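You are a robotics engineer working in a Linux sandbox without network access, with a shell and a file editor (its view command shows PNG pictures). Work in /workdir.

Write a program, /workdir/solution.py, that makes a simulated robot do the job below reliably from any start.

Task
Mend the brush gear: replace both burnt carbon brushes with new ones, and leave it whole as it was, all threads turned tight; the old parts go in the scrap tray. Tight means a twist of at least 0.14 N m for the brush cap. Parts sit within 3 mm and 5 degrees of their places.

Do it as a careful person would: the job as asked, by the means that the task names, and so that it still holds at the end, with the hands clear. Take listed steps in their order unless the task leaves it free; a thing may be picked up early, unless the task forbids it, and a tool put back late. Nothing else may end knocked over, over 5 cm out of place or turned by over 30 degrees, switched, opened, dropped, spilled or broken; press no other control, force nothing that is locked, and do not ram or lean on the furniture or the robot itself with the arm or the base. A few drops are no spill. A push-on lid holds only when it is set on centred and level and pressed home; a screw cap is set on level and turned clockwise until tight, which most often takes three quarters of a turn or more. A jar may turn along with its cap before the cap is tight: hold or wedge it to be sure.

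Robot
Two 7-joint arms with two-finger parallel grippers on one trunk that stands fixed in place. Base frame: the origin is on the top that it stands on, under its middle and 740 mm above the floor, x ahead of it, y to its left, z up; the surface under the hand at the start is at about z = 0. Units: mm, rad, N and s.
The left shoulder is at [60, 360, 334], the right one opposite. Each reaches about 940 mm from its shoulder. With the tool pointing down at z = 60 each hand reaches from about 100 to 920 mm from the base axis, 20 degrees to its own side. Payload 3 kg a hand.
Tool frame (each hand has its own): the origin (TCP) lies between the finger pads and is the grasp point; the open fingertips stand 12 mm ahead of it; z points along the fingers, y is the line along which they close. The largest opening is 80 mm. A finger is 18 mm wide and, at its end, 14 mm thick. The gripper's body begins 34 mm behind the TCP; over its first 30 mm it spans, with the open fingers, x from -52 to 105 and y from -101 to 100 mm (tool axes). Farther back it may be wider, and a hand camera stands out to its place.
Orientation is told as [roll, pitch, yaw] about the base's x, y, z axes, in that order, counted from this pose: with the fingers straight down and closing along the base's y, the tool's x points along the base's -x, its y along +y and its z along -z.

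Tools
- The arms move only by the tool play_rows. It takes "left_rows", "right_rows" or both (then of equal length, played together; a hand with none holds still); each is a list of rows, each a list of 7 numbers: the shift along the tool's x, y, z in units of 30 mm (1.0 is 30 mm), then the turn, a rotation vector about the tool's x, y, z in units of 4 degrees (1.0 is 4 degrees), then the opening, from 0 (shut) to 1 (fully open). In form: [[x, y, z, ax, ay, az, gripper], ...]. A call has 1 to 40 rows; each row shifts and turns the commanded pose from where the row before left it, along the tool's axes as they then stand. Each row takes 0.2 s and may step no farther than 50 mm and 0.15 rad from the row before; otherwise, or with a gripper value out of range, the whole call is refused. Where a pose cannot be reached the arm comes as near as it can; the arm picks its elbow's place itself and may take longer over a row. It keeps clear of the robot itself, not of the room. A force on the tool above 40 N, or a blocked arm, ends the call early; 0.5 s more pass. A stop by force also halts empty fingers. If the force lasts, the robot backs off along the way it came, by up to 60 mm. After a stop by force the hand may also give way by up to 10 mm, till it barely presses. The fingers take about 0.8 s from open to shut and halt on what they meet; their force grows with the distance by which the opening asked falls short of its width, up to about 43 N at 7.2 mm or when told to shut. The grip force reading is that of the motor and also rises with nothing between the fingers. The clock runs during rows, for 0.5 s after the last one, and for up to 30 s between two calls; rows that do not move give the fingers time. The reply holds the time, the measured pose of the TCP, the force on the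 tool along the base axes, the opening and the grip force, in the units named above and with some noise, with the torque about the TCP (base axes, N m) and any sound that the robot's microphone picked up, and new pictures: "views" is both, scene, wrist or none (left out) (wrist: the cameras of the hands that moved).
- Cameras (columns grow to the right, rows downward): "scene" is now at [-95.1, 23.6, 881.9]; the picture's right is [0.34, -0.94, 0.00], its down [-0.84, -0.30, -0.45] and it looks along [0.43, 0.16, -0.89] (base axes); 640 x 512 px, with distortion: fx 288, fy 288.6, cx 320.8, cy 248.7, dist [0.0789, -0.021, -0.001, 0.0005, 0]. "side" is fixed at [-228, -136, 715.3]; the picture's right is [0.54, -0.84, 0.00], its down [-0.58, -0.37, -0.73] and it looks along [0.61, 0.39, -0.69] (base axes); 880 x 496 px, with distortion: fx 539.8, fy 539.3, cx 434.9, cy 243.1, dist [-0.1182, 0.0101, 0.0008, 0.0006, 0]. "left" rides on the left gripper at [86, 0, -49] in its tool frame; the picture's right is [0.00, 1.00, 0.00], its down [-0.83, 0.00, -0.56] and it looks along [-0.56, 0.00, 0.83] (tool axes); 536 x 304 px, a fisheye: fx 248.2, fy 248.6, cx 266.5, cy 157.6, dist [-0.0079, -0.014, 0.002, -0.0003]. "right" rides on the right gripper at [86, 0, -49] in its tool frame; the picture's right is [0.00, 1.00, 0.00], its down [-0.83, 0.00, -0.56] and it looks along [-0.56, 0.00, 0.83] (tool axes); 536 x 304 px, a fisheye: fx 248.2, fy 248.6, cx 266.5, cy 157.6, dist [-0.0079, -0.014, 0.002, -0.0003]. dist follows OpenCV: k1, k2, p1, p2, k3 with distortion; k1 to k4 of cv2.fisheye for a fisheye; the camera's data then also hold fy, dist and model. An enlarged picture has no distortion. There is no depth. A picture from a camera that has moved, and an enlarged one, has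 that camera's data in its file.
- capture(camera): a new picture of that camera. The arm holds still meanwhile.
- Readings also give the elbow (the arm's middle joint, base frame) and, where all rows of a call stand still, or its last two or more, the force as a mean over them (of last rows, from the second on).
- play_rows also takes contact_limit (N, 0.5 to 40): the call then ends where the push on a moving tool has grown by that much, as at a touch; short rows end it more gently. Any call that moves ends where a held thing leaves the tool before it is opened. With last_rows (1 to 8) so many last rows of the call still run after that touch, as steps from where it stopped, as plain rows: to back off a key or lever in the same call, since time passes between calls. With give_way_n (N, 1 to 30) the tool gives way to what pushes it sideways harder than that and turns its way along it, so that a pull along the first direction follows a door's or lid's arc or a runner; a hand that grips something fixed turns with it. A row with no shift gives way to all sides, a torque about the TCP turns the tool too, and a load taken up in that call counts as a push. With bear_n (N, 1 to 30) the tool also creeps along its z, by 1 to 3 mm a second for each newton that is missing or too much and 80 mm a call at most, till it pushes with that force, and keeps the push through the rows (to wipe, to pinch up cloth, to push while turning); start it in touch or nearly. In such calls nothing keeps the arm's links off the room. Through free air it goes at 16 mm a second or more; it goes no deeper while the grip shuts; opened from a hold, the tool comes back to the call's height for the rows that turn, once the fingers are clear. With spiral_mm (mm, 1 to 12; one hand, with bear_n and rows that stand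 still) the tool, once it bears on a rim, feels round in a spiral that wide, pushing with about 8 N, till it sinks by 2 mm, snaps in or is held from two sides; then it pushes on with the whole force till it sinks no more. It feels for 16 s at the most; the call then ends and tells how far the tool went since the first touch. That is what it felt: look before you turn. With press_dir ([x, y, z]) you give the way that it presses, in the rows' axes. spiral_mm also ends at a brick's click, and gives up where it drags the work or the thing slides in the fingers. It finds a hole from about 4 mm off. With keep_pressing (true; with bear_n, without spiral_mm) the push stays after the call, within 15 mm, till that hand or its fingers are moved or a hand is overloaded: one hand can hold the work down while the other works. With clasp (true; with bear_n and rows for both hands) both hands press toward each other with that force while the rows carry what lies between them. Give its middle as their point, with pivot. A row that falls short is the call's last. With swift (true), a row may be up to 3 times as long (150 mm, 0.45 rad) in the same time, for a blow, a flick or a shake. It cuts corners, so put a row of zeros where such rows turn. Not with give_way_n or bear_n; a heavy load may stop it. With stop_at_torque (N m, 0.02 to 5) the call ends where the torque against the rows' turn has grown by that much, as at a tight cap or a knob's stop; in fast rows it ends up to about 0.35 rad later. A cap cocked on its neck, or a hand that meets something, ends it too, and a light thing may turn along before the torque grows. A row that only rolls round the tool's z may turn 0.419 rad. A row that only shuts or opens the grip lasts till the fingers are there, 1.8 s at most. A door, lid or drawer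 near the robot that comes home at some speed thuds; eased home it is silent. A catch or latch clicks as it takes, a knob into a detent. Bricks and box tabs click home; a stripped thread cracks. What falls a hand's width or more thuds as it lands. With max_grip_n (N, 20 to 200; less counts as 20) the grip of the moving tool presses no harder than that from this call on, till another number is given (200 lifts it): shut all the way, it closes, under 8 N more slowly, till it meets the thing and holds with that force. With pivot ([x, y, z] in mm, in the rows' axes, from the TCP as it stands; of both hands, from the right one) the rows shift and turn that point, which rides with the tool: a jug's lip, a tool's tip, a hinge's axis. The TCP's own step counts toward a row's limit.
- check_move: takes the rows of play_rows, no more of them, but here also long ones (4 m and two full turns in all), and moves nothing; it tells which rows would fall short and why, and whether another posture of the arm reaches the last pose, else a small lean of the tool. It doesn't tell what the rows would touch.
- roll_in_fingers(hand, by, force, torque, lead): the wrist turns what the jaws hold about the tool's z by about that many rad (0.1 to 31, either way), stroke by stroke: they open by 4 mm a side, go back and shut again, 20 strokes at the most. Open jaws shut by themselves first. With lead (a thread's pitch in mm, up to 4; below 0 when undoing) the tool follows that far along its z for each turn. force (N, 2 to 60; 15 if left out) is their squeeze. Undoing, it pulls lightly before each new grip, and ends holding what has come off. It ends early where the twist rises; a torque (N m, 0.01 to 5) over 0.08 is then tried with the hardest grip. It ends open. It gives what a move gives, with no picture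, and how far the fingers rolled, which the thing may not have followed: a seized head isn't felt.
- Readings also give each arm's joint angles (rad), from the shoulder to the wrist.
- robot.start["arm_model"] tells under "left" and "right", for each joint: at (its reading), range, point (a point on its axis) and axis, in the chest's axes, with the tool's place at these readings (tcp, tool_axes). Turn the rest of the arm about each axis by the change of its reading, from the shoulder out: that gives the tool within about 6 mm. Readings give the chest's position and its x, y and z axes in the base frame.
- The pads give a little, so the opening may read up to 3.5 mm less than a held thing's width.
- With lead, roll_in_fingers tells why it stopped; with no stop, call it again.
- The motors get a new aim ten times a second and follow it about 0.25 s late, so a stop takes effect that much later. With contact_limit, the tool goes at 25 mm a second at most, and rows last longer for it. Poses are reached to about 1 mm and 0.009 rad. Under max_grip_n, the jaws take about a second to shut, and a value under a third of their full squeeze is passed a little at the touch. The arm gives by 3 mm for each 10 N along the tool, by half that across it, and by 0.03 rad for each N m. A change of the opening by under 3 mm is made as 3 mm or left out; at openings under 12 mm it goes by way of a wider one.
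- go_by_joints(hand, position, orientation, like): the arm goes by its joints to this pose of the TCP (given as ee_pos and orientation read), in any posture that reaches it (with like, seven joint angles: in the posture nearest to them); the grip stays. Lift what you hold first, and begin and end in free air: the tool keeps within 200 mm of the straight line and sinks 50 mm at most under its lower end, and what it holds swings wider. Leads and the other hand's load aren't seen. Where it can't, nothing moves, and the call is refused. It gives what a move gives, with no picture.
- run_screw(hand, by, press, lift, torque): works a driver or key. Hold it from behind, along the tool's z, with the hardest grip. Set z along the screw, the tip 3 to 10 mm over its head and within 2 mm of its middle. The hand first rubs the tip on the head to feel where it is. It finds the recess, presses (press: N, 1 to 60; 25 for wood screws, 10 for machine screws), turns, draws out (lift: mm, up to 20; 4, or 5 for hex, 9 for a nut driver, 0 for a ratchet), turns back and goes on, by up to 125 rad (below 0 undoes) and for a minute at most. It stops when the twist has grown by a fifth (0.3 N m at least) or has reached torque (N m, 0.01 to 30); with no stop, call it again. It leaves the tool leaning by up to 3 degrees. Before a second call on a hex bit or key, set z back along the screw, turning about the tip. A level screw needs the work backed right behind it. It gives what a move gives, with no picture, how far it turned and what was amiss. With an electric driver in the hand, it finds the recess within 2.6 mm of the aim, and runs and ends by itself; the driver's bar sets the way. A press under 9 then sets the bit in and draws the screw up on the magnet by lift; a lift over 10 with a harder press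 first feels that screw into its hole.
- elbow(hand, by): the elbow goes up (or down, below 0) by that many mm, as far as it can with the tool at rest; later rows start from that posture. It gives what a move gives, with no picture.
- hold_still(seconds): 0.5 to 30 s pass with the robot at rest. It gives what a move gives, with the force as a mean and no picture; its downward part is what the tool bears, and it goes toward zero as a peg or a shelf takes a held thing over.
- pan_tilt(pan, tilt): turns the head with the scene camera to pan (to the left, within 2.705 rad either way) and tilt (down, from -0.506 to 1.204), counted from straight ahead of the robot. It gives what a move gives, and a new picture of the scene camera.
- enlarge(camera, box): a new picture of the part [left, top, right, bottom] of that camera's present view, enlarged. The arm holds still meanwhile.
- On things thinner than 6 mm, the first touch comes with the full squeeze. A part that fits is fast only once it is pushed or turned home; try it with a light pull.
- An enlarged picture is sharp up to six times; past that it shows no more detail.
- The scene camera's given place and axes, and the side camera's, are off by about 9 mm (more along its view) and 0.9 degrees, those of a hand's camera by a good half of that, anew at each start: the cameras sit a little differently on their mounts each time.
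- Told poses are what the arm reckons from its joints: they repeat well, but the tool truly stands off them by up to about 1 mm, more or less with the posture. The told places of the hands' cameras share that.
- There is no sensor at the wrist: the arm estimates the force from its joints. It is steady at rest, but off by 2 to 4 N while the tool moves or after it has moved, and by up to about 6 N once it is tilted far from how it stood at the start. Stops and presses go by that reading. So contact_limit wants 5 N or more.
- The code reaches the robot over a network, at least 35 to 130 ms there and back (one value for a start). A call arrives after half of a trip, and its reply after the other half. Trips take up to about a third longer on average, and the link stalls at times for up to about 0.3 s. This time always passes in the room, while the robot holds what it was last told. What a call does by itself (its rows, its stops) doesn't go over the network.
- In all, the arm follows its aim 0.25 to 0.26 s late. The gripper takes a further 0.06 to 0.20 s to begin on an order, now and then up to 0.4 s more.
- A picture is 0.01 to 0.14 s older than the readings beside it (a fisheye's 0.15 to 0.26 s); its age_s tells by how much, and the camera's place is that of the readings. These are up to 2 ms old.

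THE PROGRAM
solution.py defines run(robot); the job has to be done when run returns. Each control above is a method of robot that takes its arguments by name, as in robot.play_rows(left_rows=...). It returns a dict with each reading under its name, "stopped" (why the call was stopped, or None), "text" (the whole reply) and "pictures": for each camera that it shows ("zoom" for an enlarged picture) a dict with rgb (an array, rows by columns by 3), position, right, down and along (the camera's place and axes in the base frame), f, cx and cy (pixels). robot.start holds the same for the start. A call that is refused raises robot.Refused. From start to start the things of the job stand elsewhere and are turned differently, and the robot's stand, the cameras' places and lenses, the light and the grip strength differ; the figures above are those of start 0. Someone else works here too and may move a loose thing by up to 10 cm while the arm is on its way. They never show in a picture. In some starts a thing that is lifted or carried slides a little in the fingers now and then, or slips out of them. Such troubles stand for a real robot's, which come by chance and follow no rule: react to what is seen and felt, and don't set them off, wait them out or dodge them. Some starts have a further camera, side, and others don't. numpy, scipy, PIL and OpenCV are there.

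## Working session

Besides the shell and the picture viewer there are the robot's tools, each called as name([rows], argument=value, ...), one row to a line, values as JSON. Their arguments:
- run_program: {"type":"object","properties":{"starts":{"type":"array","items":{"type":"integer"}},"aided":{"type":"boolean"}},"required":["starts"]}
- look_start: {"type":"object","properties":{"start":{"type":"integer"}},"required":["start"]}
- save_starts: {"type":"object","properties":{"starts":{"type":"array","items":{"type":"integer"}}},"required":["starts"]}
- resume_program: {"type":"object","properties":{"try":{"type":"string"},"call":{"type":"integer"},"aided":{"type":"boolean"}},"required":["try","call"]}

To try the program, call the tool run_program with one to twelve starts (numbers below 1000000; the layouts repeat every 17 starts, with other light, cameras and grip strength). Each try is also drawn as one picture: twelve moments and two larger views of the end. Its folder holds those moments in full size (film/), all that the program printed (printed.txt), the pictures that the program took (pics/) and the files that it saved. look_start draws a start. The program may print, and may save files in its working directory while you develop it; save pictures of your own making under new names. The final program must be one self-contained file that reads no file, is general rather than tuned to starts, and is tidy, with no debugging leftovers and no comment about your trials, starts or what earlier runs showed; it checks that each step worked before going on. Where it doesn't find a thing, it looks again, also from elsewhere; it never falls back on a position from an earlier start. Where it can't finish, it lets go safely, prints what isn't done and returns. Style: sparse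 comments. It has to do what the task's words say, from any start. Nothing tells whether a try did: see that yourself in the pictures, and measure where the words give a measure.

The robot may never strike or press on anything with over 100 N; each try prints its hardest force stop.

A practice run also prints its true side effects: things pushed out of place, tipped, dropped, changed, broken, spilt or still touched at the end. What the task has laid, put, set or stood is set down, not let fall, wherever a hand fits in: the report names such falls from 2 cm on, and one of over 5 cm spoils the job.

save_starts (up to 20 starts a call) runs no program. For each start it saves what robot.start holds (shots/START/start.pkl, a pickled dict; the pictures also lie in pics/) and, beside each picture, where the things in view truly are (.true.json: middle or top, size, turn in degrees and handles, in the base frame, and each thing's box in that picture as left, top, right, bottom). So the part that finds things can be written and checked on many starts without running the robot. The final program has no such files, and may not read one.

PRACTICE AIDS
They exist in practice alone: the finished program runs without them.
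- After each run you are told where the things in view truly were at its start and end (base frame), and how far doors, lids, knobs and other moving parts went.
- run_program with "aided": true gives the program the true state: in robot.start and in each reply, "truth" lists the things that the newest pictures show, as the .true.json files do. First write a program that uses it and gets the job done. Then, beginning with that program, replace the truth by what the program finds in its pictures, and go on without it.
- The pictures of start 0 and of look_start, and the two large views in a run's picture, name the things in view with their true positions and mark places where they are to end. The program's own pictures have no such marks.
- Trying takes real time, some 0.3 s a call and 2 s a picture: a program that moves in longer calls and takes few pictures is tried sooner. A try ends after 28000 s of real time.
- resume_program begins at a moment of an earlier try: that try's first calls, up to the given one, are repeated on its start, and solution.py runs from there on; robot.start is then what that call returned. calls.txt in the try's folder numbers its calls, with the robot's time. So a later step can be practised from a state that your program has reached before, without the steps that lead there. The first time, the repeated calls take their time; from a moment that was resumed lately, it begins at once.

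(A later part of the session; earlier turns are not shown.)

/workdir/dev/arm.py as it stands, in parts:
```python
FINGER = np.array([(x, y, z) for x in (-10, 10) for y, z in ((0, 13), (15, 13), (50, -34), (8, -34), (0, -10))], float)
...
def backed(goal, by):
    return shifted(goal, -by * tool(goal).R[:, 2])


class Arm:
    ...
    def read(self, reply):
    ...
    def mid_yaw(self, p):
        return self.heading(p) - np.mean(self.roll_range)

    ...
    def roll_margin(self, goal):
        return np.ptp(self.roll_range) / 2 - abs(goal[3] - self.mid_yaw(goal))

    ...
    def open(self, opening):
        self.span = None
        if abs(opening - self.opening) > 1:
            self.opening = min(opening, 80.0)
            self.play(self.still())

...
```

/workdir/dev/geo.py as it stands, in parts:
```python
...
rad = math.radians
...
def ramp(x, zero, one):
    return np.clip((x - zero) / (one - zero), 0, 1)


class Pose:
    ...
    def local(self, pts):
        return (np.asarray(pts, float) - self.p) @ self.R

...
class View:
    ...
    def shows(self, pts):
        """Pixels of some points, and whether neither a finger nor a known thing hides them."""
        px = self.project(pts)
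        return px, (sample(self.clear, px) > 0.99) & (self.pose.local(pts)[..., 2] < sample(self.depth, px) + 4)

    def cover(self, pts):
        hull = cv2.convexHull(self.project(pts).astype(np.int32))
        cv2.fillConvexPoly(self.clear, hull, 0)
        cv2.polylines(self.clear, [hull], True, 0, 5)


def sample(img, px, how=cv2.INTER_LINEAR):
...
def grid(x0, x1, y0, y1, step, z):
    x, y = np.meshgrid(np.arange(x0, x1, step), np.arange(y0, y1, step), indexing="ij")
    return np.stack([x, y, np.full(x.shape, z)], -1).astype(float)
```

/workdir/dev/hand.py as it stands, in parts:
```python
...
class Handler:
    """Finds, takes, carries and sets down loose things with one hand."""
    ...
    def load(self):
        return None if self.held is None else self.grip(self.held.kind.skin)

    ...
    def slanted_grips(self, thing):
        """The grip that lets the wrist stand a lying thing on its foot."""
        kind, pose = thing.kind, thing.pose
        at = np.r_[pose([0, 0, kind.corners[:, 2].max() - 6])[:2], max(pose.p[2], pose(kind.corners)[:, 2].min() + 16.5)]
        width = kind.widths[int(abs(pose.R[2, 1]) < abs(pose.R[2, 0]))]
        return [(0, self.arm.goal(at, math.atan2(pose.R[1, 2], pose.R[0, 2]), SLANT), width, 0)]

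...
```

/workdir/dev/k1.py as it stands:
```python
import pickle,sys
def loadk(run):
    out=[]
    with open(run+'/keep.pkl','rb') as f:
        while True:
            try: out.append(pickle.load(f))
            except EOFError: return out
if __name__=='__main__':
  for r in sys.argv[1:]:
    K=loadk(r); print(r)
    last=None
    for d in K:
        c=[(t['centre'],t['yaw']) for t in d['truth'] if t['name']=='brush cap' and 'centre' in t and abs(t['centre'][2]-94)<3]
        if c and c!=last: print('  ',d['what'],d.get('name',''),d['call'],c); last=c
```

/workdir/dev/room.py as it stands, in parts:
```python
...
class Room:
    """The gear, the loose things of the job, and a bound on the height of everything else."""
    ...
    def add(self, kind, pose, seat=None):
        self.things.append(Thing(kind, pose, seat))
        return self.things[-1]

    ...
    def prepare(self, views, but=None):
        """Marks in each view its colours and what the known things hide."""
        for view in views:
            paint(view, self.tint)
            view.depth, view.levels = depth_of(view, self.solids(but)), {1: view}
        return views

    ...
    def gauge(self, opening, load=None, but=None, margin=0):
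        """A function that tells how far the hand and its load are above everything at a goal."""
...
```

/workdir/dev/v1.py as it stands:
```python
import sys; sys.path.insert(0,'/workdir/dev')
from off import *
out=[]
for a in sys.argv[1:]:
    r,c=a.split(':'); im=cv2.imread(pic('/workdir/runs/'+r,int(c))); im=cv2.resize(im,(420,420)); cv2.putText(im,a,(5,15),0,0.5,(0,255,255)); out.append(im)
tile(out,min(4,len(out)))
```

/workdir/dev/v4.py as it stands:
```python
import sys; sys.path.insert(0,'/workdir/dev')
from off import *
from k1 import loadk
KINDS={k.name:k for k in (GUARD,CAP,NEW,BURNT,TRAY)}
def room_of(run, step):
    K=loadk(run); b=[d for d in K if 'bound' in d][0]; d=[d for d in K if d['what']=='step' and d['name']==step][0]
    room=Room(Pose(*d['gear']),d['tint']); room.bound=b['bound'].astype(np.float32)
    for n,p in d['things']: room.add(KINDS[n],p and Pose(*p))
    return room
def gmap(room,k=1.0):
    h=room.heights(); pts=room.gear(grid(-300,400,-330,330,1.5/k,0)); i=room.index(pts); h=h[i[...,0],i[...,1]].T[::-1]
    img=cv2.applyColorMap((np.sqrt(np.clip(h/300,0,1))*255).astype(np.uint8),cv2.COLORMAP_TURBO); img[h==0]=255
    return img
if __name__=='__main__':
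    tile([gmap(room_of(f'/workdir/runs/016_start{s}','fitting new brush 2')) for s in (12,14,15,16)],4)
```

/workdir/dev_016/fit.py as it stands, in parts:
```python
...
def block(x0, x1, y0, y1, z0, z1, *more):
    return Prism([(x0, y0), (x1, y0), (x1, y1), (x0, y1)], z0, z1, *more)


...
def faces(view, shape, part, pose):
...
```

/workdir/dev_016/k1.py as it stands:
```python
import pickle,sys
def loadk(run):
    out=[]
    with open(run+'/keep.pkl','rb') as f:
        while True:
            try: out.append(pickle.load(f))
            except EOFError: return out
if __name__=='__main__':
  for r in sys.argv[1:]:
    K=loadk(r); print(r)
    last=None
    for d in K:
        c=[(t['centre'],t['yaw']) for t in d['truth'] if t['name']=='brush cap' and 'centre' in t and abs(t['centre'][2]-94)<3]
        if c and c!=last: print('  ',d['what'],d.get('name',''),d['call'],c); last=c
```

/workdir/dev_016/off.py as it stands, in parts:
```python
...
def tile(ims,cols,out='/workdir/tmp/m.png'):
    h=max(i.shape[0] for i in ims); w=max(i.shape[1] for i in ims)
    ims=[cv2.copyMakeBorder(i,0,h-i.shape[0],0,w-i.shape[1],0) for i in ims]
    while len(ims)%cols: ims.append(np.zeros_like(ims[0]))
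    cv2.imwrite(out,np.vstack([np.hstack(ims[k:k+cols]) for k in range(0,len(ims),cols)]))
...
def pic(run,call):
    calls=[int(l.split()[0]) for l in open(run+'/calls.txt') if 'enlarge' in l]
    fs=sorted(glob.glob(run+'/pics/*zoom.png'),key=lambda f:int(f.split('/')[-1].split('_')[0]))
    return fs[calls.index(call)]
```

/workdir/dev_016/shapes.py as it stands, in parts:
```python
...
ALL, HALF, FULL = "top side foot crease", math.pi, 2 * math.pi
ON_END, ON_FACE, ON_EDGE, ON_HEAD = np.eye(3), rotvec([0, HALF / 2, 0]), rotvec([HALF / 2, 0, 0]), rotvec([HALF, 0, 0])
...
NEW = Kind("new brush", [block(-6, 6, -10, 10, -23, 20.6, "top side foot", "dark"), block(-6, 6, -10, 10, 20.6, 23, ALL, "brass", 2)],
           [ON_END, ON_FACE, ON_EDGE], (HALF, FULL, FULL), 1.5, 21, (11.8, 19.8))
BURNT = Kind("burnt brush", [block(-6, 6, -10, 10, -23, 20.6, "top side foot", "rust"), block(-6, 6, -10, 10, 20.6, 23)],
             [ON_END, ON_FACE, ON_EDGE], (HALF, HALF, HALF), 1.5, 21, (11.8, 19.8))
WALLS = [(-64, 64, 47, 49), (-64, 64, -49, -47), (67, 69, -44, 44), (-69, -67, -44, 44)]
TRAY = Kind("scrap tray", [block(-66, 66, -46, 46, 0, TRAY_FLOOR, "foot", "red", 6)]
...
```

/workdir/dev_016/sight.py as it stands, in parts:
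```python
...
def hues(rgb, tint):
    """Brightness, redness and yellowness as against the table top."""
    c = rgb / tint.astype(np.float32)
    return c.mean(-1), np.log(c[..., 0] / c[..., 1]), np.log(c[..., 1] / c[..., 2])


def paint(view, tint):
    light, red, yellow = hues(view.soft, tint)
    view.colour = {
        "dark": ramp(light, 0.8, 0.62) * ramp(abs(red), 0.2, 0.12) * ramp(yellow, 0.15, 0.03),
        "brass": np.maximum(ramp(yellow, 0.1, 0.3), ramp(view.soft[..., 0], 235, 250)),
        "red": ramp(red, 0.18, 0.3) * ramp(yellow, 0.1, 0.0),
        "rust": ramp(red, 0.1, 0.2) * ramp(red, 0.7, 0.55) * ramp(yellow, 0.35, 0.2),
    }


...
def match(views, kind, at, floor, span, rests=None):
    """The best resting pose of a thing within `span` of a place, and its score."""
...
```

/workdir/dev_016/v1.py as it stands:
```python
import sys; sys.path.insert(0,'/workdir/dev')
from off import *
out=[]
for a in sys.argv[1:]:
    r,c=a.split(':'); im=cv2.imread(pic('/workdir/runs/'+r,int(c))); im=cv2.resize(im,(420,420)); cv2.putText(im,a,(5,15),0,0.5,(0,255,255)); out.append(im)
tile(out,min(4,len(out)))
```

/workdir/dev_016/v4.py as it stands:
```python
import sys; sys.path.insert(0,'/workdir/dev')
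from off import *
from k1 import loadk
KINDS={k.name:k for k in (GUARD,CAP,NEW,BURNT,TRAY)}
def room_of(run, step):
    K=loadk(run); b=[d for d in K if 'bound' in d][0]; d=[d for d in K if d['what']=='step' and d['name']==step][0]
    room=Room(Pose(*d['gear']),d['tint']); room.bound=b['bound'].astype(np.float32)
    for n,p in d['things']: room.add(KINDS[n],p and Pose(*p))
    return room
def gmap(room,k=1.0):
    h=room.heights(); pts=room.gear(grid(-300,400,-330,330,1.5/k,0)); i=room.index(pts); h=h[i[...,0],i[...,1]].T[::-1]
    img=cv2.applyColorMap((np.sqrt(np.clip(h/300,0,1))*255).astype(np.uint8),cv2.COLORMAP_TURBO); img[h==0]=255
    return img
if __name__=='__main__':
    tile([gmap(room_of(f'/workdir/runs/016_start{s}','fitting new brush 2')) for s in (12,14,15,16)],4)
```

View /workdir/tmp/m.png

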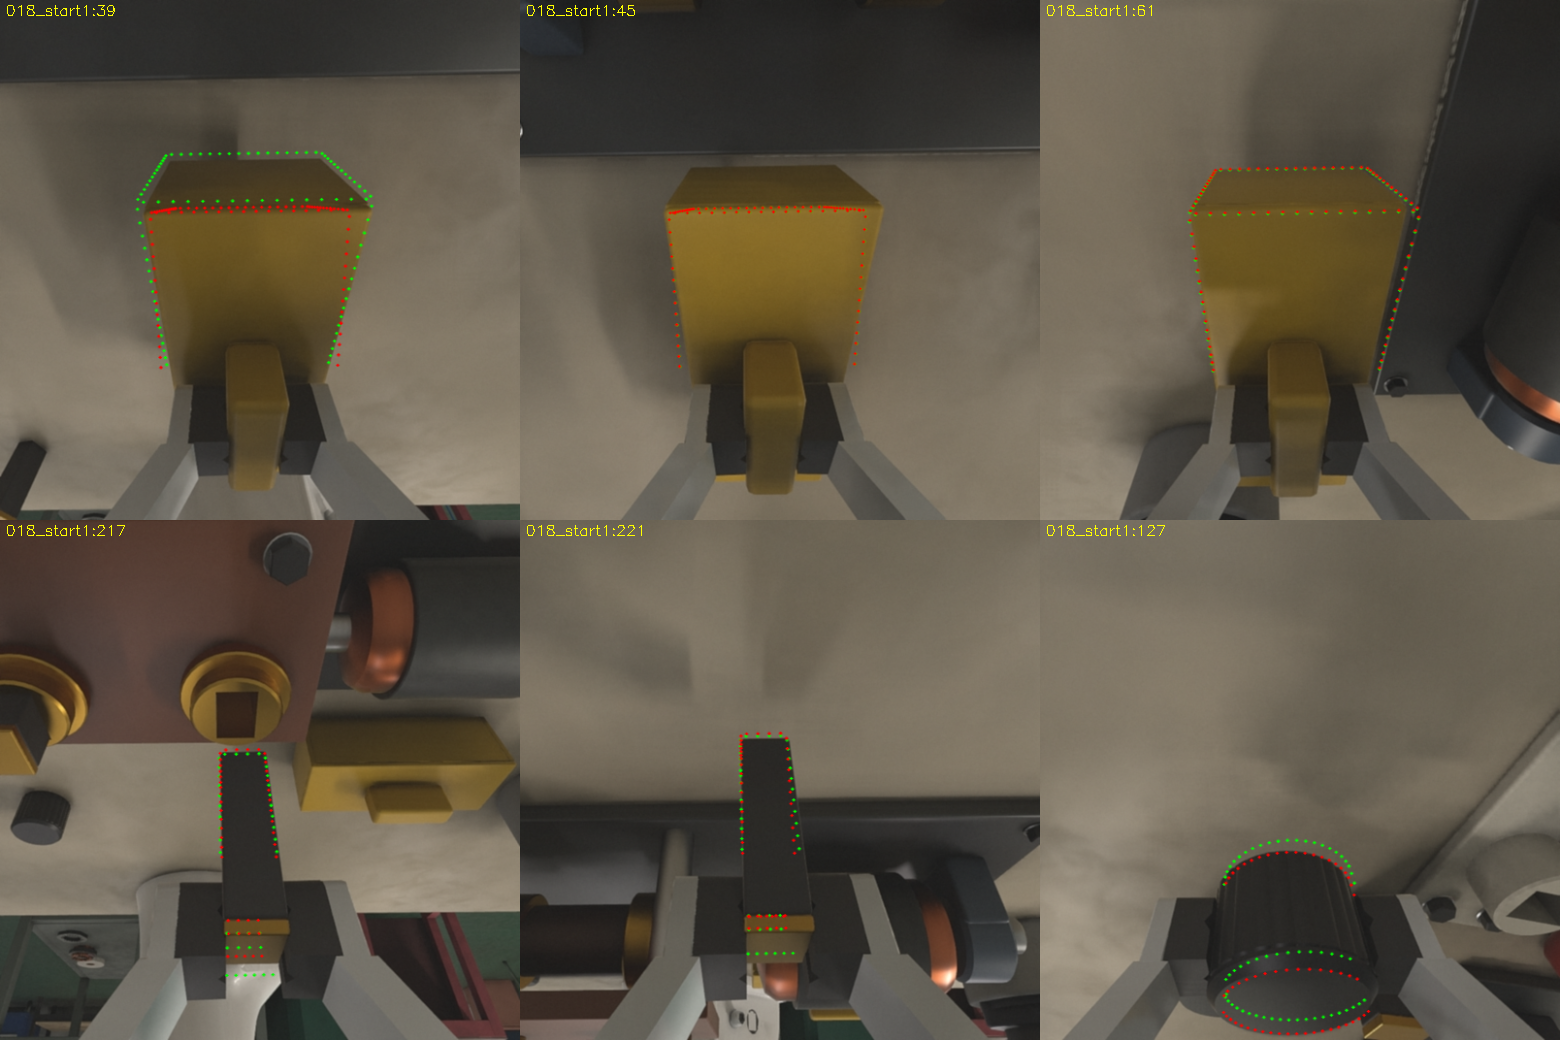

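```bash
cd /workdir && python dev/v1.py 018_start8:120 018_start24:139 018_start1:173 018_start3:128 018_start8:136 018_start24:164 018_start1:138 018_start1:149 2>&1 | tail -1 || true; grep -l 'GLANCE 128 burnt' runs/018_*/log.txt
```

```text
runs/018_start3/log.txt
```

View /workdir/tmp/m.png

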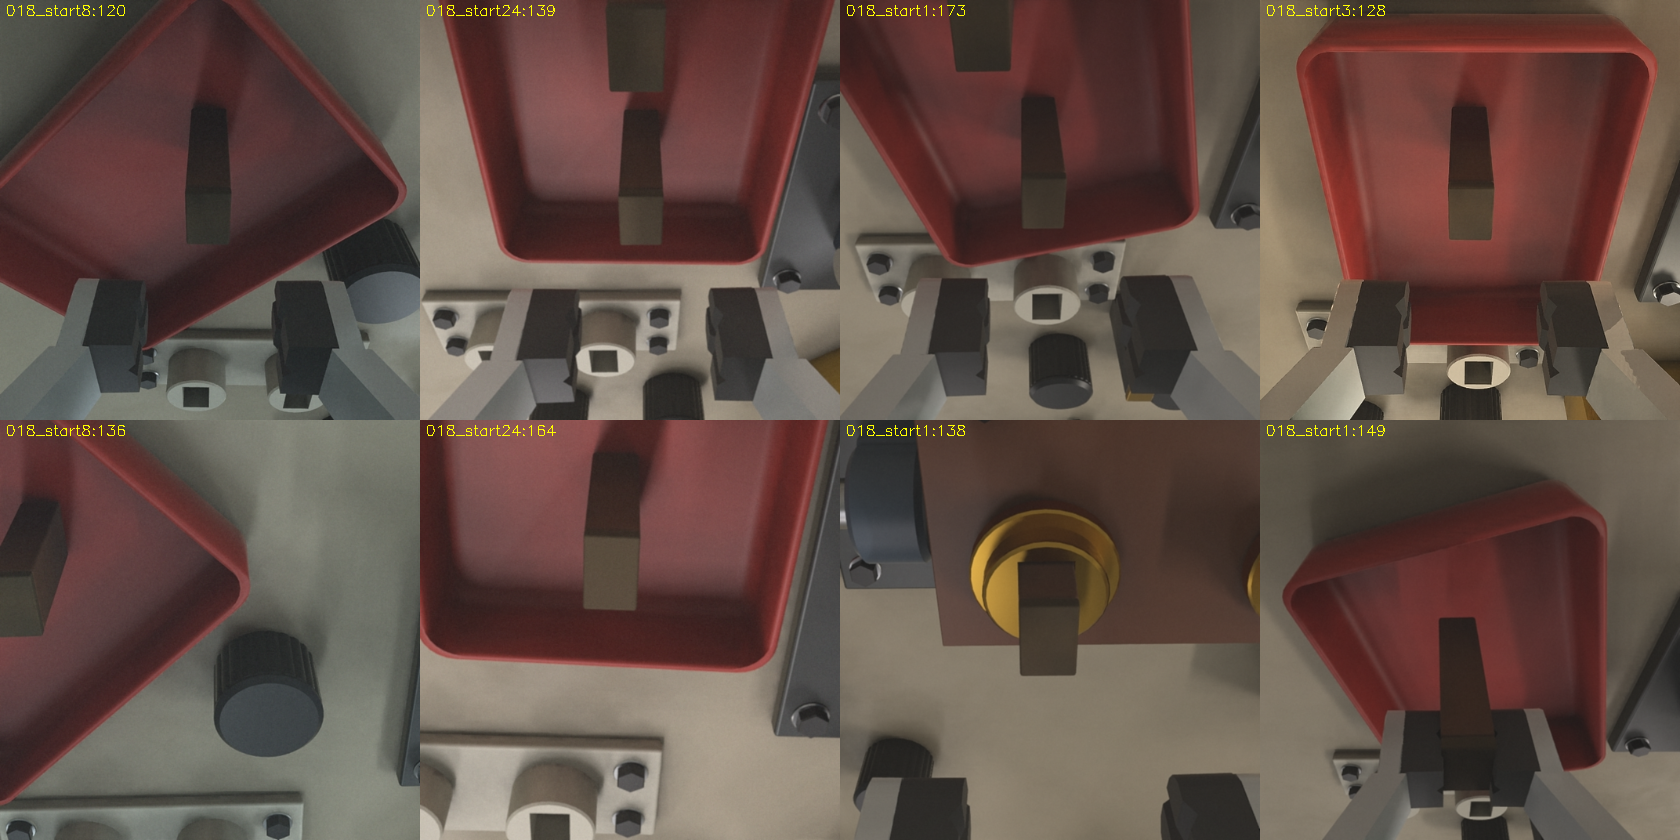

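```bash
cd /workdir && cat > dev/t20.py <<'E'
import sys; sys.path.insert(0,'/workdir/dev')
from v4 import *
def room_at(d):
    room=Room(Pose(*d['gear']),d['tint'])
    for n,p in d['things']: room.add(KINDS[n],p and Pose(*p))
    return room
def glances(runs,name,what='glance'):
    for r in runs:
        for d in loadk(r):
            if d['what']==what and d['kind']==name:
                v=load(pic(r,d['call']),d['mount']); at=Pose(*d['at'])
                for side in (-1,1): v.cover(at((FINGER+[0,d['width']/2,0])*[1,side,1]))
                yield r,d,v
R18=sorted(glob.glob('/workdir/runs/018_*'))
if __name__=='__main__':
  P=lambda x:np.percentile(x,[5,50,95]).round(2)
  for r,d,v in glances(R18,'burnt brush'):
    pose=Pose(*d['pose'])
    tr=[t for t in d['truth'] if t['name']=='burnt carbon brush' and 'centre' in t and np.linalg.norm(pose.p-t['centre'])<4]
    if not tr: continue
    H=np.dstack(hues(v.soft,d['tint']))
    s=r[-7:]
    for part in BURNT.shape:
        pts=faces(v,BURNT.shape,part,pose); pts=pts[(abs(pts[:,0])<4)]
        px,ok=v.shows(pose(pts)); h=sample(H,px[ok]); s+=f' | {P(h[:,0])[1]} r{P(h[:,1])} y{P(h[:,2])}'
    pts=pose(grid(-30,31,-25,26,3,-23).reshape(-1,3)); pts=pts[abs(pose.local(pts)[:,0])>10]
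    px,ok=v.shows(pts); h=sample(H,px[ok]); s+=f' | tray r{P(h[:,1])} y{P(h[:,2])}'
    print(s)
E
python dev/t20.py
```

```text
_start1 | 0.37 r[0.11 0.14 0.18] y[-0.17 -0.15 -0.07] | 0.53 r[0.03 0.04 0.06] y[-0.06 -0.04 -0.02] | tray r[0.39 0.5  0.61] y[-0.19 -0.17 -0.14]
_start1 | 0.4 r[0.1  0.14 0.17] y[-0.16 -0.11 -0.07] | 0.55 r[0.03 0.04 0.06] y[-0.04 -0.02 -0.02] | tray r[0.3  0.47 0.55] y[-0.19 -0.17 -0.13]
start12 | 0.4 r[0.13 0.18 0.21] y[-0.18 -0.14 -0.07] | 0.53 r[0.03 0.06 0.07] y[-0.06 -0.04 -0.02] | tray r[0.32 0.42 0.55] y[-0.19 -0.17 -0.15]
start12 | 0.36 r[0.09 0.18 0.23] y[-0.18 -0.13 -0.06] | 0.47 r[0.04 0.06 0.07] y[-0.05 -0.03 -0.01] | tray r[0.35 0.43 0.53] y[-0.19 -0.17 -0.15]
start15 | 0.38 r[0.13 0.2  0.22] y[-0.17 -0.13 -0.06] | 0.52 r[0.03 0.06 0.09] y[-0.06 -0.03 -0.01] | tray r[0.33 0.44 0.56] y[-0.18 -0.17 -0.16]
start15 | 0.36 r[0.11 0.17 0.19] y[-0.19 -0.14 -0.06] | 0.5 r[0.05 0.06 0.06] y[-0.03 -0.02 -0.01] | tray r[0.38 0.44 0.52] y[-0.18 -0.17 -0.15]
start16 | 0.41 r[0.14 0.19 0.22] y[-0.18 -0.14 -0.07] | 0.62 r[0.04 0.05 0.09] y[-0.09 -0.04 -0.03] | tray r[0.35 0.43 0.5 ] y[-0.2  -0.18 -0.17]
start16 | 0.42 r[0.12 0.18 0.2 ] y[-0.19 -0.13 -0.09] | 0.59 r[0.05 0.06 0.06] y[-0.05 -0.04 -0.04] | tray r[0.33 0.43 0.53] y[-0.19 -0.18 -0.16]
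start24 | 0.4 r[0.1  0.17 0.2 ] y[-0.18 -0.11 -0.03] | 0.6 r[-0.02 -0.01  0.06] y[-0.06 -0.03 -0.02] | tray r[0.27 0.31 0.35] y[-0.19 -0.18 -0.17]
start24 | 0.41 r[0.07 0.14 0.15] y[-0.14 -0.11 -0.04] | 0.62 r[-0.01  0.    0.03] y[-0.04 -0.02 -0.01] | tray r[0.25 0.31 0.44] y[-0.19 -0.18 -0.16]
_start3 | 0.35 r[0.19 0.22 0.25] y[-0.24 -0.18 -0.07] | 0.62 r[0.02 0.05 0.06] y[-0.03 -0.02 -0.01] | tray r[0.37 0.44 0.53] y[-0.19 -0.17 -0.16]
_start3 | 0.38 r[0.12 0.22 0.25] y[-0.19 -0.09 -0.02] | 0.56 r[0.05 0.06 0.1 ] y[-0.02 -0.01 -0.  ] | tray r[0.39 0.45 0.61] y[-0.19 -0.17 -0.15]
_start8 | 0.36 r[0.06 0.13 0.17] y[-0.17 -0.13 -0.06] | 0.49 r[0.02 0.04 0.06] y[-0.07 -0.05 -0.02] | tray r[0.33 0.43 0.55] y[-0.17 -0.15 -0.14]
```

```bash
cd /workdir && cat > dev/t21.py <<'E'
from t20 import *
P=lambda x:np.percentile(x,[5,50,95]).round(2)
for r,d,v in list(glances(R18,'burnt brush','sits'))[::2]:
    pose=[Pose(*p) for n,p in d['things'] if n=='burnt brush' and p and p[0][2]>70]
    pose=min(pose,key=lambda p:np.linalg.norm(p.p-d['at'][0]))
    H=np.dstack(hues(v.soft,d['tint']))
    s=r[-7:]
    for part in BURNT.shape:
        pts=faces(v,BURNT.shape,part,pose); pts=pts[(abs(pts[:,0])<4)&(pts[:,2]>8)]
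        px,ok=v.shows(pose(pts)); h=sample(H,px[ok]); s+=f' | {P(h[:,0])[1]} r{P(h[:,1])} y{P(h[:,2])}'
    pts=Pose(*d['gear'])(grid(-12,13,-45,20,3,74).reshape(-1,3))
    px,ok=v.shows(pts)
    if ok.any(): h=sample(H,px[ok]); s+=f' | deck {P(h[:,0])} r{P(h[:,1])[1]} y{P(h[:,2])[1]}'
    print(s)
for r,d,v in list(glances(R18,'new brush'))[::3]:
    pose=Pose(*d['pose']); H=np.dstack(hues(v.soft,d['tint']))
    part=NEW.shape[0]; pts=faces(v,NEW.shape,part,pose)*0.8
    px,ok=v.shows(pose(pts)); h=sample(H,px[ok]); print('new',r[-7:],f' | {P(h[:,0])} r{P(h[:,1])} y{P(h[:,2])}')
E
python dev/t21.py
```

```text
_start1 | 0.46 r[0.14 0.15 0.17] y[-0.07 -0.05 -0.05] | 0.62 r[0.03 0.04 0.06] y[-0.03 -0.02  0.01] | deck [0.5  0.62 0.67] r0.2 y-0.04
start12 | 0.47 r[0.14 0.16 0.17] y[-0.06 -0.04 -0.03] | 0.63 r[0.04 0.06 0.07] y[-0.04 -0.01  0.01] | deck [0.56 0.62 0.73] r0.21 y-0.05
start15 | 0.45 r[0.14 0.17 0.17] y[-0.06 -0.05 -0.03] | 0.6 r[0.04 0.06 0.07] y[-0.04 -0.02  0.  ] | deck [0.54 0.58 0.67] r0.22 y-0.04
start16 | 0.49 r[0.13 0.16 0.17] y[-0.09 -0.07 -0.06] | 0.66 r[0.03 0.05 0.07] y[-0.06 -0.04 -0.01] | deck [0.58 0.64 0.73] r0.2 y-0.06
start24 | 0.46 r[0.11 0.11 0.14] y[-0.05 -0.01  0.  ] | 0.65 r[-0.02  0.    0.02] y[-0.03 -0.01  0.01] | deck [0.5  0.59 0.7 ] r0.14 y-0.06
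_start3 | 0.41 r[0.11 0.13 0.15] y[-0.09 -0.07 -0.06] | 0.63 r[0.03 0.05 0.06] y[-0.04 -0.02  0.01] | deck [0.55 0.66 0.79] r0.17 y-0.06
_start8 | 0.4 r[0.12 0.14 0.15] y[-0.07 -0.06 -0.05] | 0.54 r[0.01 0.05 0.07] y[-0.04 -0.    0.02] | deck [0.46 0.55 0.64] r0.19 y-0.05
new _start1  | [0.39 0.41 0.41] r[-0.05 -0.04 -0.03] y[-0.15 -0.13 -0.12]
new _start1  | [0.43 0.45 0.46] r[-0.06 -0.05 -0.03] y[-0.16 -0.14 -0.13]
new start12  | [0.53 0.54 0.55] r[-0.07 -0.06 -0.04] y[-0.19 -0.18 -0.17]
new start12  | [0.42 0.63 0.68] r[-0.07 -0.06 -0.05] y[-0.2  -0.19 -0.15]
new start12  | [0.49 0.66 0.71] r[-0.07 -0.06 -0.05] y[-0.2  -0.19 -0.16]
new _start3  | [0.44 0.44 0.45] r[-0.07 -0.06 -0.05] y[-0.18 -0.15 -0.14]
```

```bash
cd /workdir && python - <<'E'
import re
s=open('dev/sight.py').read()
s=s.replace('''        "rust": ramp(red, 0.1, 0.2) * ramp(red, 0.7, 0.55) * ramp(yellow, 0.35, 0.2),
''','''        "rust": ramp(light, 0.68, 0.54) * ramp(red, 0.03, 0.09) * ramp(red, 0.33, 0.26) * ramp(yellow, 0.1, 0.03),
        "soot": ramp(light, 0.85, 0.7) * ramp(abs(red - 0.03), 0.12, 0.08) * ramp(abs(yellow), 0.16, 0.1),
''')
open('dev/sight.py','w').write(s)
s=open('dev/shapes.py').read()
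s=s.replace('''"top side foot", "rust"), block(-6, 6, -10, 10, 20.6, 23)],
             [ON_END, ON_FACE, ON_EDGE], (HALF, HALF, HALF)''','''"top side foot", "rust"),
                             block(-6, 6, -10, 10, 20.6, 23, ALL, "soot", 2)],
             [ON_END, ON_FACE, ON_EDGE], (HALF, FULL, FULL)''')
open('dev/shapes.py','w').write(s)
E
cat > dev/t22.py <<'E'
from t20 import *
for r,d,v in glances(R18,'burnt brush'):
    pose=Pose(*d['pose']); room=room_at(d)
    me=min([t for t in room.things if t.kind is BURNT and t.pose is not None] or [None],key=lambda t:t and np.linalg.norm(t.pose.p-pose.p))
    if me and np.linalg.norm(me.pose.p-pose.p)>5: me=None
    room.prepare([v],me)
    p,sc=match([v],BURNT,pose.p*[1,1,0],pose(BURNT.corners)[:,2].min(),9)
    tr=[np.round(p.p-t['centre']) for t in d['truth'] if t['name']=='burnt carbon brush' and 'centre' in t and np.linalg.norm(pose.p-t['centre'])<14]
    print(r[-7:],d['call'],f'{sc:.2f}',*tr,end=' ; ')
E
python dev/t22.py; echo; for s in 12 14; do echo == $s; grep -v '^ ' runs/018_start$s/log.txt | grep -vE 'SITS|cap|guard|burnt|tray' | cut -c1-230 | head -24; done
```

```text
_start1 154 0.67 [-1. -1.  0.] ; _start1 173 0.63 [-1. -0.  0.] ; start12 175 0.59 [0. 0. 0.] ; start12 194 0.54 [0. 1. 0.] ; start15 126 0.59 [ 1. -1.  0.] ; start15 145 0.60 [ 2. -2.  0.] ; start16 121 0.57 [-0. -1.  0.] ; start16 140 0.61 [ 0. -3.  0.] ; start24 120 0.68 [-0.  1.  0.] ; start24 139 0.60 [ 1. -0.  0.] ; start24 152 0.09 ; start24 155 0.08 ; start24 158 0.20 ; start24 161 0.03 ; start24 164 0.03 ; start24 167 0.04 ; start24 185 0.02 ; start24 188 0.02 ; start24 191 0.01 ; start24 194 0.06 ; start24 197 0.03 ; _start3 128 0.66 [ 0. -0.  0.] ; _start3 147 0.61 [0. 0. 0.] ; _start8 120 0.57 [1. 0. 0.] ; _start8 133 0.01 ; _start8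 136 0.02 ; 
== 12
STEP finding the parts 0.0 call 0
GLANCE 31 new brush [404.4 158.4   6. ] yaw49.3 z[65. 76.  0.] -> [404.5 158.1   6. ] yaw49.0 z[66. 75.  0.] 0.66 TRUE [406.0, 158.0, 6.0] yaw85.0 tilt90
SEEN new brush [404.5 158.1   6. ] yaw49.0 z[66. 75.  0.] TRUE [406.0, 158.0, 6.0] yaw85.0 tilt90 
SEEN new brush [295.6 250.   23. ] yaw165.7 z[  0.   0. 100.] TRUE [296.0, 248.0, 23.0] yaw165.0 tilt0 
STEP standing the new brushes up 55.2 call 31
NOTE grips 0
NOTE grips 12
GLANCE 34 new brush [404.5 158.1   6. ] yaw49.0 z[66. 75.  0.] -> [405.8 159.9   6. ] yaw48.8 z[66. 75.  0.] 0.37 TRUE [406.0, 158.0, 6.0] yaw85.0 tilt90
GRIP 42 new brush [ 5.7 -0.   7.8] -> [-0.2  0.   0.1] 0.0 0.46 0.52  [183.5 171.8  27.5] yaw-36.1 z[-100.   -7.   -0.] TRUE [185.0, 172.0, 28.0] yaw-33.0 tilt90
NOTE grips 0
NOTE grips 213
GLANCE 49 new brush [184. 172.   6.] yaw-119.9 z[-100.   -7.    0.] -> [184.6 173.9   6. ] yaw-176.2 z[-100.   -7.    0.] 0.65 TRUE [185.0, 173.0, 6.0] yaw-177.0 tilt90
GRIP 57 new brush [0.2 0.  9.6] -> [-0.   0.1  0.2] 0.0 0.61 0.61  [244.7 245.3  28. ] yaw-176.3 z[-100.   -6.    0.] TRUE [245.0, 245.0, 29.0] yaw86.0 tilt90
NOTE grips 0
NOTE grips 200
GLANCE 64 new brush [244. 244.   6.] yaw-172.1 z[-100.   -7.    0.] -> [244.  244.7   6. ] yaw-176.3 z[-100.   -6.    0.] 0.56 TRUE [245.0, 243.0, 6.0] yaw-177.0 tilt90
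GRIP 72 new brush [-0.3  0.   8.9] -> [0.  0.1 0.2] 0.0 0.65 0.65  [244.  243.7  27.6] yaw-89.1 z[-100.   -7.    0.] TRUE [245.0, 244.0, 28.0] yaw97.0 tilt90
STEP fitting new brush 1 307.8 call 194
NOTE grips 0
NOTE grips 59
GLANCE 197 new brush [244. 244.   6.] yaw88.2 z[-100.   -6.   -0.] -> [245.2 245.6   6. ] yaw-176.5 z[-100.   -6.    0.] 0.54 TRUE [245.0, 245.0, 6.0] yaw-176.0 tilt90
GRIP 211 new brush [-4.4 -0.   9.1] -> [-0.  -0.1 -0.1] 0.0 0.48 0.54  [243.8 377.   27.7] yaw3.5 z[-100.   -6.   -0.] TRUE [243.0, 377.0, 28.0] yaw53.0 tilt90
NOTE grips 0
NOTE grips 270
== 14
STEP finding the parts 0.0 call 0
SEEN new brush [397.3 200.4   6. ] yaw81.8 z[14. 99.  0.] TRUE [399.0, 200.0, 6.0] yaw-172.0 tilt90 
SEEN new brush [163.4 131.4  23. ] yaw94.2 z[  0.   0. 100.] TRUE [164.0, 131.0, 23.0] yaw95.0 tilt0 
STEP standing the new brushes up 37.4 call 28
NOTE grips 0
NOTE grips 17
GLANCE 31 new brush [397.3 200.4   6. ] yaw81.8 z[14. 99.  0.] -> [397.4 199.8   6. ] yaw82.5 z[13. 99.  0.] 0.67 TRUE [399.0, 200.0, 6.0] yaw-172.0 tilt90
Traceback (most recent call last):
<run_path>.Trouble: there is no room to set a new brush down
```

```bash
cd /workdir && grep -E 'short' runs/018_start12/log.txt | head -5 | cut -c1-220; grep -E 'short' runs/018_start14/log.txt | sort | uniq -c | sort -rn | head -5 | cut -c1-220; grep -c short runs/018_start14/log.txt; tail -n 22 runs/018_start14/log.txt | cut -c1-200; cat > dev/sim.py <<'E'
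# offline Handler with a fake arm
import os,sys; sys.path.insert(0,'/workdir/dev')
os.environ['PARTS']='geo fit shapes coarse calib sight room arm hand'
from t20 import *
import off
def trace_note(*a): print('NOTE',*a)
off.trace_note=trace_note
START=pickle.load(open(glob.glob('/workdir/shots/*/start.pkl')[0],'rb'))
class FakeRobot:
    start=START
    class Refused(Exception): pass
def handler(run,step):
    h=Handler(FakeRobot()); h.room=room_of(run,step); h.arm.shortfalls=lambda *g:[False]
    d=[d for d in loadk(run) if d['what']=='step' and d['name']==step][0]
    h.arm.at=Pose(*d['at']); h.arm.axes=h.arm.at.R
    return h
E
cat > dev/t23.py <<'E'
from sim import *
h=handler('/workdir/runs/018_start12','taking off the guard')
t=[t for t in h.room.things if t.kind is NEW and t.pose.p[2]<10][0]
c,goal,w,e=h.slanted_grips(t)[0]; print(goal,h.arm.roll_margin(goal),h.arm.roll_range,h.arm.shoulder)
print([h.room.gauge(44,but=t)(backed(goal,b)) for b in (0,15,30)])
E
python dev/t23.py
```

```text
    short [([-197.0, 79.0, 63.0], 228, 0)] row 2, 3, 4, 5, 6, 7, 8 (row 2: the arm would meet the robot's body; short by 57.0 mm and 0.105 rad; another posture of the arm re
    short [([-197.0, 79.0, 63.0], 228, 0)] row 6, 7, 8, 9, 10 (row 6: the arm would meet the robot's body; short by 108.0 mm and 0.227 rad; another posture of the arm reache
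    short [([-197.0, 31.0, 63.0], 228, 0)] row 2, 3, 4, 5, 6, 7, 8 (row 2: the arm would meet the robot's body; short by 55.0 mm and 0.087 rad; another posture of the arm re
    short [([-197.0, 31.0, 63.0], 228, 0)] row 6, 7, 8, 9, 10 (row 6: the arm would meet the robot's body; short by 89.0 mm and 0.175 rad; another posture of the arm reaches
    short [([239.0, 375.0, 16.0], 183, 50)] row 2, 3, 4, 5 (row 2: the arm would meet the other arm; short by 22.0 mm and 0.367 rad; no clear posture reaches the last pose fr
0
Traceback (most recent call last):
  File "solution.py", line 1653, in run
    step()
    ~~~~^^
  File "solution.py", line 1449, in stand_up
    self.insist(brush, functools.partial(stand, brush))
    ~~~~~~~~~~~^^^^^^^^^^^^^^^^^^^^^^^^^^^^^^^^^^^^^^^^
  File "solution.py", line 1341, in insist
    return action()
  File "solution.py", line 1445, in stand
    if upright(brush.pose) or not self.turn_up(brush):
                                  ~~~~~~~~~~~~^^^^^^^
  File "solution.py", line 1320, in turn_up
    self.park(squared((arm.at * self.grip).R, UP), suits=erectable)
    ~~~~~~~~~^^^^^^^^^^^^^^^^^^^^^^^^^^^^^^^^^^^^^^^^^^^^^^^^^^^^^^
  File "solution.py", line 1307, in park
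    raise Trouble(f"there is no room to set a {self.held.kind.name} down")
<run_path>.Trouble: there is no room to set a new brush down

  t66.9 n1 p[395.6 188.5  14.5] y82.5 p12.0 w19.2 f[-2.8 -1.6  6.1] tz0.2 e[ 199. -104.  481.] {'contact_limit': 6}
  t68.5 n1 p[395.7 188.5  14.4] y82.5 p12.0 w37.1 f[-1.9  0.7  2.7] tz0.12 e[ 199. -104.  481.] 
  t71.7 n13 p[395.6 188.3 257.4] y82.5 p12.0 w37.1 f[-0.9  1.1  0.9] tz0.01 e[ 166. -171.  578.] 
[227.03 242.92  16.5    3.21   0.87] 1.7428933842209848 [-3.64774, 2.07694] [  60. -360.]
[np.float64(1.8921486956907252), np.float64(11.533962840988817), np.float64(-9.248497149128838)]
```

```bash
cd /workdir && for s in 15 16; do grep -A14 'STEP fitting new brush 1' runs/018_start$s/log.txt | grep -v 'File\|^    [a-z~^]* *[~^(]' | cut -c1-200; done; cat > dev/t24.py <<'E'
from sim import *
tile([gmap(room_of(f'/workdir/runs/018_start{s}','fitting new brush 1' if s!=14 else 'standing the new brushes up'),1.4) for s in (15,16,12)],3)
E
python dev/t24.py
```

```text
STEP fitting new brush 1 221.7 call 145
NOTE grips 0
Traceback (most recent call last):
STEP fitting new brush 1 216.6 call 140
NOTE grips 0
Traceback (most recent call last):
```

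View /workdir/tmp/m.png

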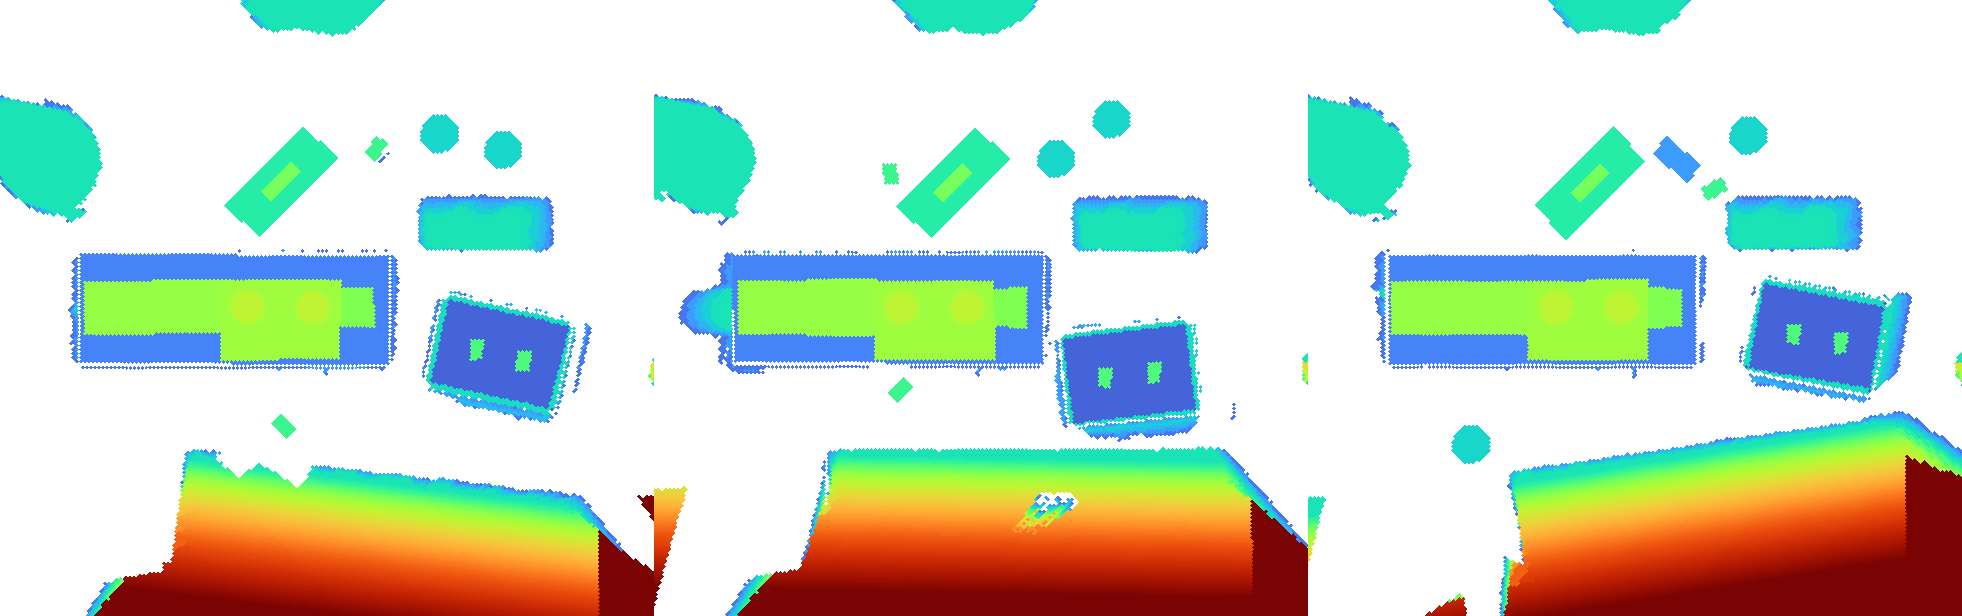

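```bash
cd /workdir && cat > dev/t25.py <<'E'
from sim import *
np.set_printoptions(precision=0)
for s in (15,16):
    h=handler(f'/workdir/runs/018_start{s}','fitting new brush 1')
    t=min([t for t in h.room.things if t.kind is NEW],key=lambda t:t.pose.p[1]); g=h.room.gauge(36,but=t)
    print(s,t.pose.p,h.room.gear.local(t.pose.p),math.degrees(t.pose.yaw),math.degrees(h.arm.mid_yaw(t.pose.p)))
    yaws=list(range(-90,-9,15))+list(range(90,181,15)); print('     ',np.array(yaws,float))
    for hold in (21,26):
      for pitch in (-25,-12,0,12,25):
        print('%2d%4d'%(hold,pitch),np.array([min(g(backed(h.arm.goal(t.pose([0,0,hold]),rad(y),rad(pitch)),b)) for b in (0,15,30)) for y in yaws]))
E
python dev/t25.py
```

```text
15 [383. -23.  23.] [   3. -127.   23.] 95.56581767791003 91.17310328917439
      [-90. -75. -60. -45. -30. -15.  90. 105. 120. 135. 150. 165. 180.]
21 -25 [ -26.  -39.  -39.  -39.  -39.  -39. -107. -123. -125. -123. -125. -106.  -98.]
21 -12 [-33. -14.  -6. -14.  -6. -30. -73. -86. -87. -91. -92. -77. -79.]
21   0 [-60. -31.   9.  11. -28. -58. -45. -56. -53. -53. -51. -46. -64.]
21  12 [-85. -55. -19. -12. -51. -85. -24. -10.  -9. -10. -12. -24. -46.]
21  25 [-109.  -79.  -63.  -67.  -78. -106.  -25.  -17.  -11.  -11.  -11.  -11.  -27.]
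26 -25 [ -21.  -34.  -34.  -34.  -34.  -34. -102. -118. -120. -118. -120. -101.  -93.]
26 -12 [-28.  -9.  -1.  -9.  -1. -25. -68. -81. -82. -86. -87. -72. -74.]
26   0 [-55. -26.  14.  16. -23. -53. -40. -51. -48. -48. -46. -41. -59.]
26  12 [-80. -50. -14.  -7. -46. -80. -19.  -5.  -4.  -5.  -7. -19. -41.]
26  25 [-104.  -74.  -58.  -62.  -73. -101.  -20.  -12.   -6.   -6.   -6.   -6.  -22.]
16 [325. -24.  23.] [-36. -88.  23.] -1.489408177897477 96.74197378458324
      [-90. -75. -60. -45. -30. -15.  90. 105. 120. 135. 150. 165. 180.]
21 -25 [-40. -40. -40. -40. -40. -36. -52. -71. -78. -74. -78. -73. -53.]
21 -12 [-23. -19. -19. -19. -19. -18. -27. -42. -49. -41. -45. -36. -34.]
21   0 [-21.  -3.  -3.  -3.  -3. -10. -21.  -4.  -7.  -3. -11. -10. -21.]
21  12 [-44. -24.  11.  17.   6. -27. -23. -10.  -2.  -2. -11. -14. -23.]
21  25 [-67. -47. -17. -26. -16. -50. -26. -25. -25. -25. -25. -25. -26.]
26 -25 [-35. -35. -35. -35. -35. -31. -47. -66. -73. -69. -73. -68. -48.]
26 -12 [-18. -14. -14. -14. -14. -13. -22. -37. -44. -36. -40. -31. -29.]
26   0 [-16.   2.   2.   2.   2.  -5. -16.   1.  -2.   2.  -6.  -5. -16.]
26  12 [-39. -19.  16.  22.  11. -22. -18.  -5.   3.   3.  -6.  -9. -18.]
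26  25 [-62. -42. -12. -21. -11. -45. -21. -20. -20. -20. -20. -20. -21.]
```

```bash
cd /workdir && grep -h -i 'force' runs/018_start1/log.txt runs/018_start3/log.txt | grep -v contact_limit | cut -c1-260 | head; grep -A40 'STEP putting the guard' runs/018_start3/log.txt | tail -9 | cut -c1-330; grep -E 'SITS.*cap|turned' runs/018_start3/log.txt | cut -c1-150;  python dev/v1.py 018_start1:68 018_start1:301 018_start1:345 018_start3:$(grep 'SITS.*guard' runs/018_start3/log.txt | tail -1 | cut -d' ' -f2)
```

```text
  t186.0 n2 p[299.3  74.9 107.4] y241.8 p0.1 w37.2 f[-0.7 -0.4  0.4] tz-0.02 e[ 189. -250.  613.]  stopped in row 2 (right hand): the force on the tool passed its limit at 40 N (the readings are from after the stop)
  t428.1 n24 p[194.5 -31.9 100.6] y3.2 p0.0 w37.0 f[ 2.4  2.7 -4.4] tz-0.11 e[ 106. -296.  651.] {'bear_n': 5, 'stop_at_torque': 0.3} stopped in row 24 (right hand): the force on the tool passed its limit at 44 N (the readings are from after the stop)
  t462.9 n12 p[219.5  -6.6 130.1] y225.1 p-0.0 w13.7 f[-1.5 -1.1  2.9] tz0.01 e[ 119. -313.  652.] {'bear_n': 28} stopped in row 4 (right hand): the force on the tool passed its limit at 40 N (the readings are from after the stop)
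  t459.5 n1 p[219.   -7.3 174.1] y225.1 p0.0 w13.7 f[-0.9  0.5  0.2] tz0.05 e[ 148. -376.  648.] 
  t461.5 n7 p[219.5  -6.4 140.3] y225.1 p0.0 w13.7 f[-0.3  1.  -0.2] tz0.12 e[ 128. -329.  652.] {'contact_limit': 8}
  t462.9 n12 p[219.5  -6.6 130.1] y225.1 p-0.0 w13.7 f[-1.5 -1.1  2.9] tz0.01 e[ 119. -313.  652.] {'bear_n': 28} stopped in row 4 (right hand): the force on the tool passed its limit at 40 N (the readings are from after the stop)
  t463.9 n1 p[219.   -7.8 130.6] y225.1 p-0.0 w31.5 f[-0.6  0.8  0.2] tz-0.02 e[ 121. -316.  652.] 
  t465.3 n4 p[219.   -8.1 201.1] y225.1 p-0.0 w31.5 f[-0.3  0.1 -0.1] tz-0.16 e[ 155. -405.  643.] 
SITS 292 guard [-0.5 -0.8  0.9] 0.91 0.78 [218.   -6.6   0.9] TRUE [219.0, -7.0, 105.0] yaw-135.0 tilt0
STEP taking the hand away 465.3 call 292
  t467.7 n7 p[218.5  -5.5 260.1] y225.1 p-0.0 w31.5 f[-0.5  0.   0.5] tz0.07 e[ 162. -446.  632.] 
STEP end 467.7 call 294
SITS 48 brush cap [-0.3  0.4 -0. ] 0.75 0.59 [242.8  19.   94. ] TRUE [244.0, 18.0, 94.0] yaw-135.0 tilt0
SITS 77 brush cap [-0.6  0.4 -0.1] 0.78 0.57 [193.1 -30.6  93.9] TRUE [194.0, -32.0, 94.0] yaw-135.0 tilt0
NOTE turned 3.0452666195590234
SITS 232 brush cap [ 0.4 -0.2 -0.7] 0.76 0.56 [243.3  18.8  93.3] TRUE [244.0, 18.0, 94.0] yaw-20.0 tilt0
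NOTE turned 3.074113285110593
SITS 274 brush cap [ 0.3 -0.2 -0.4] 0.73 0.48 [193.4 -30.9  93.6] TRUE [194.0, -32.0, 94.0] yaw142.0 tilt0
```

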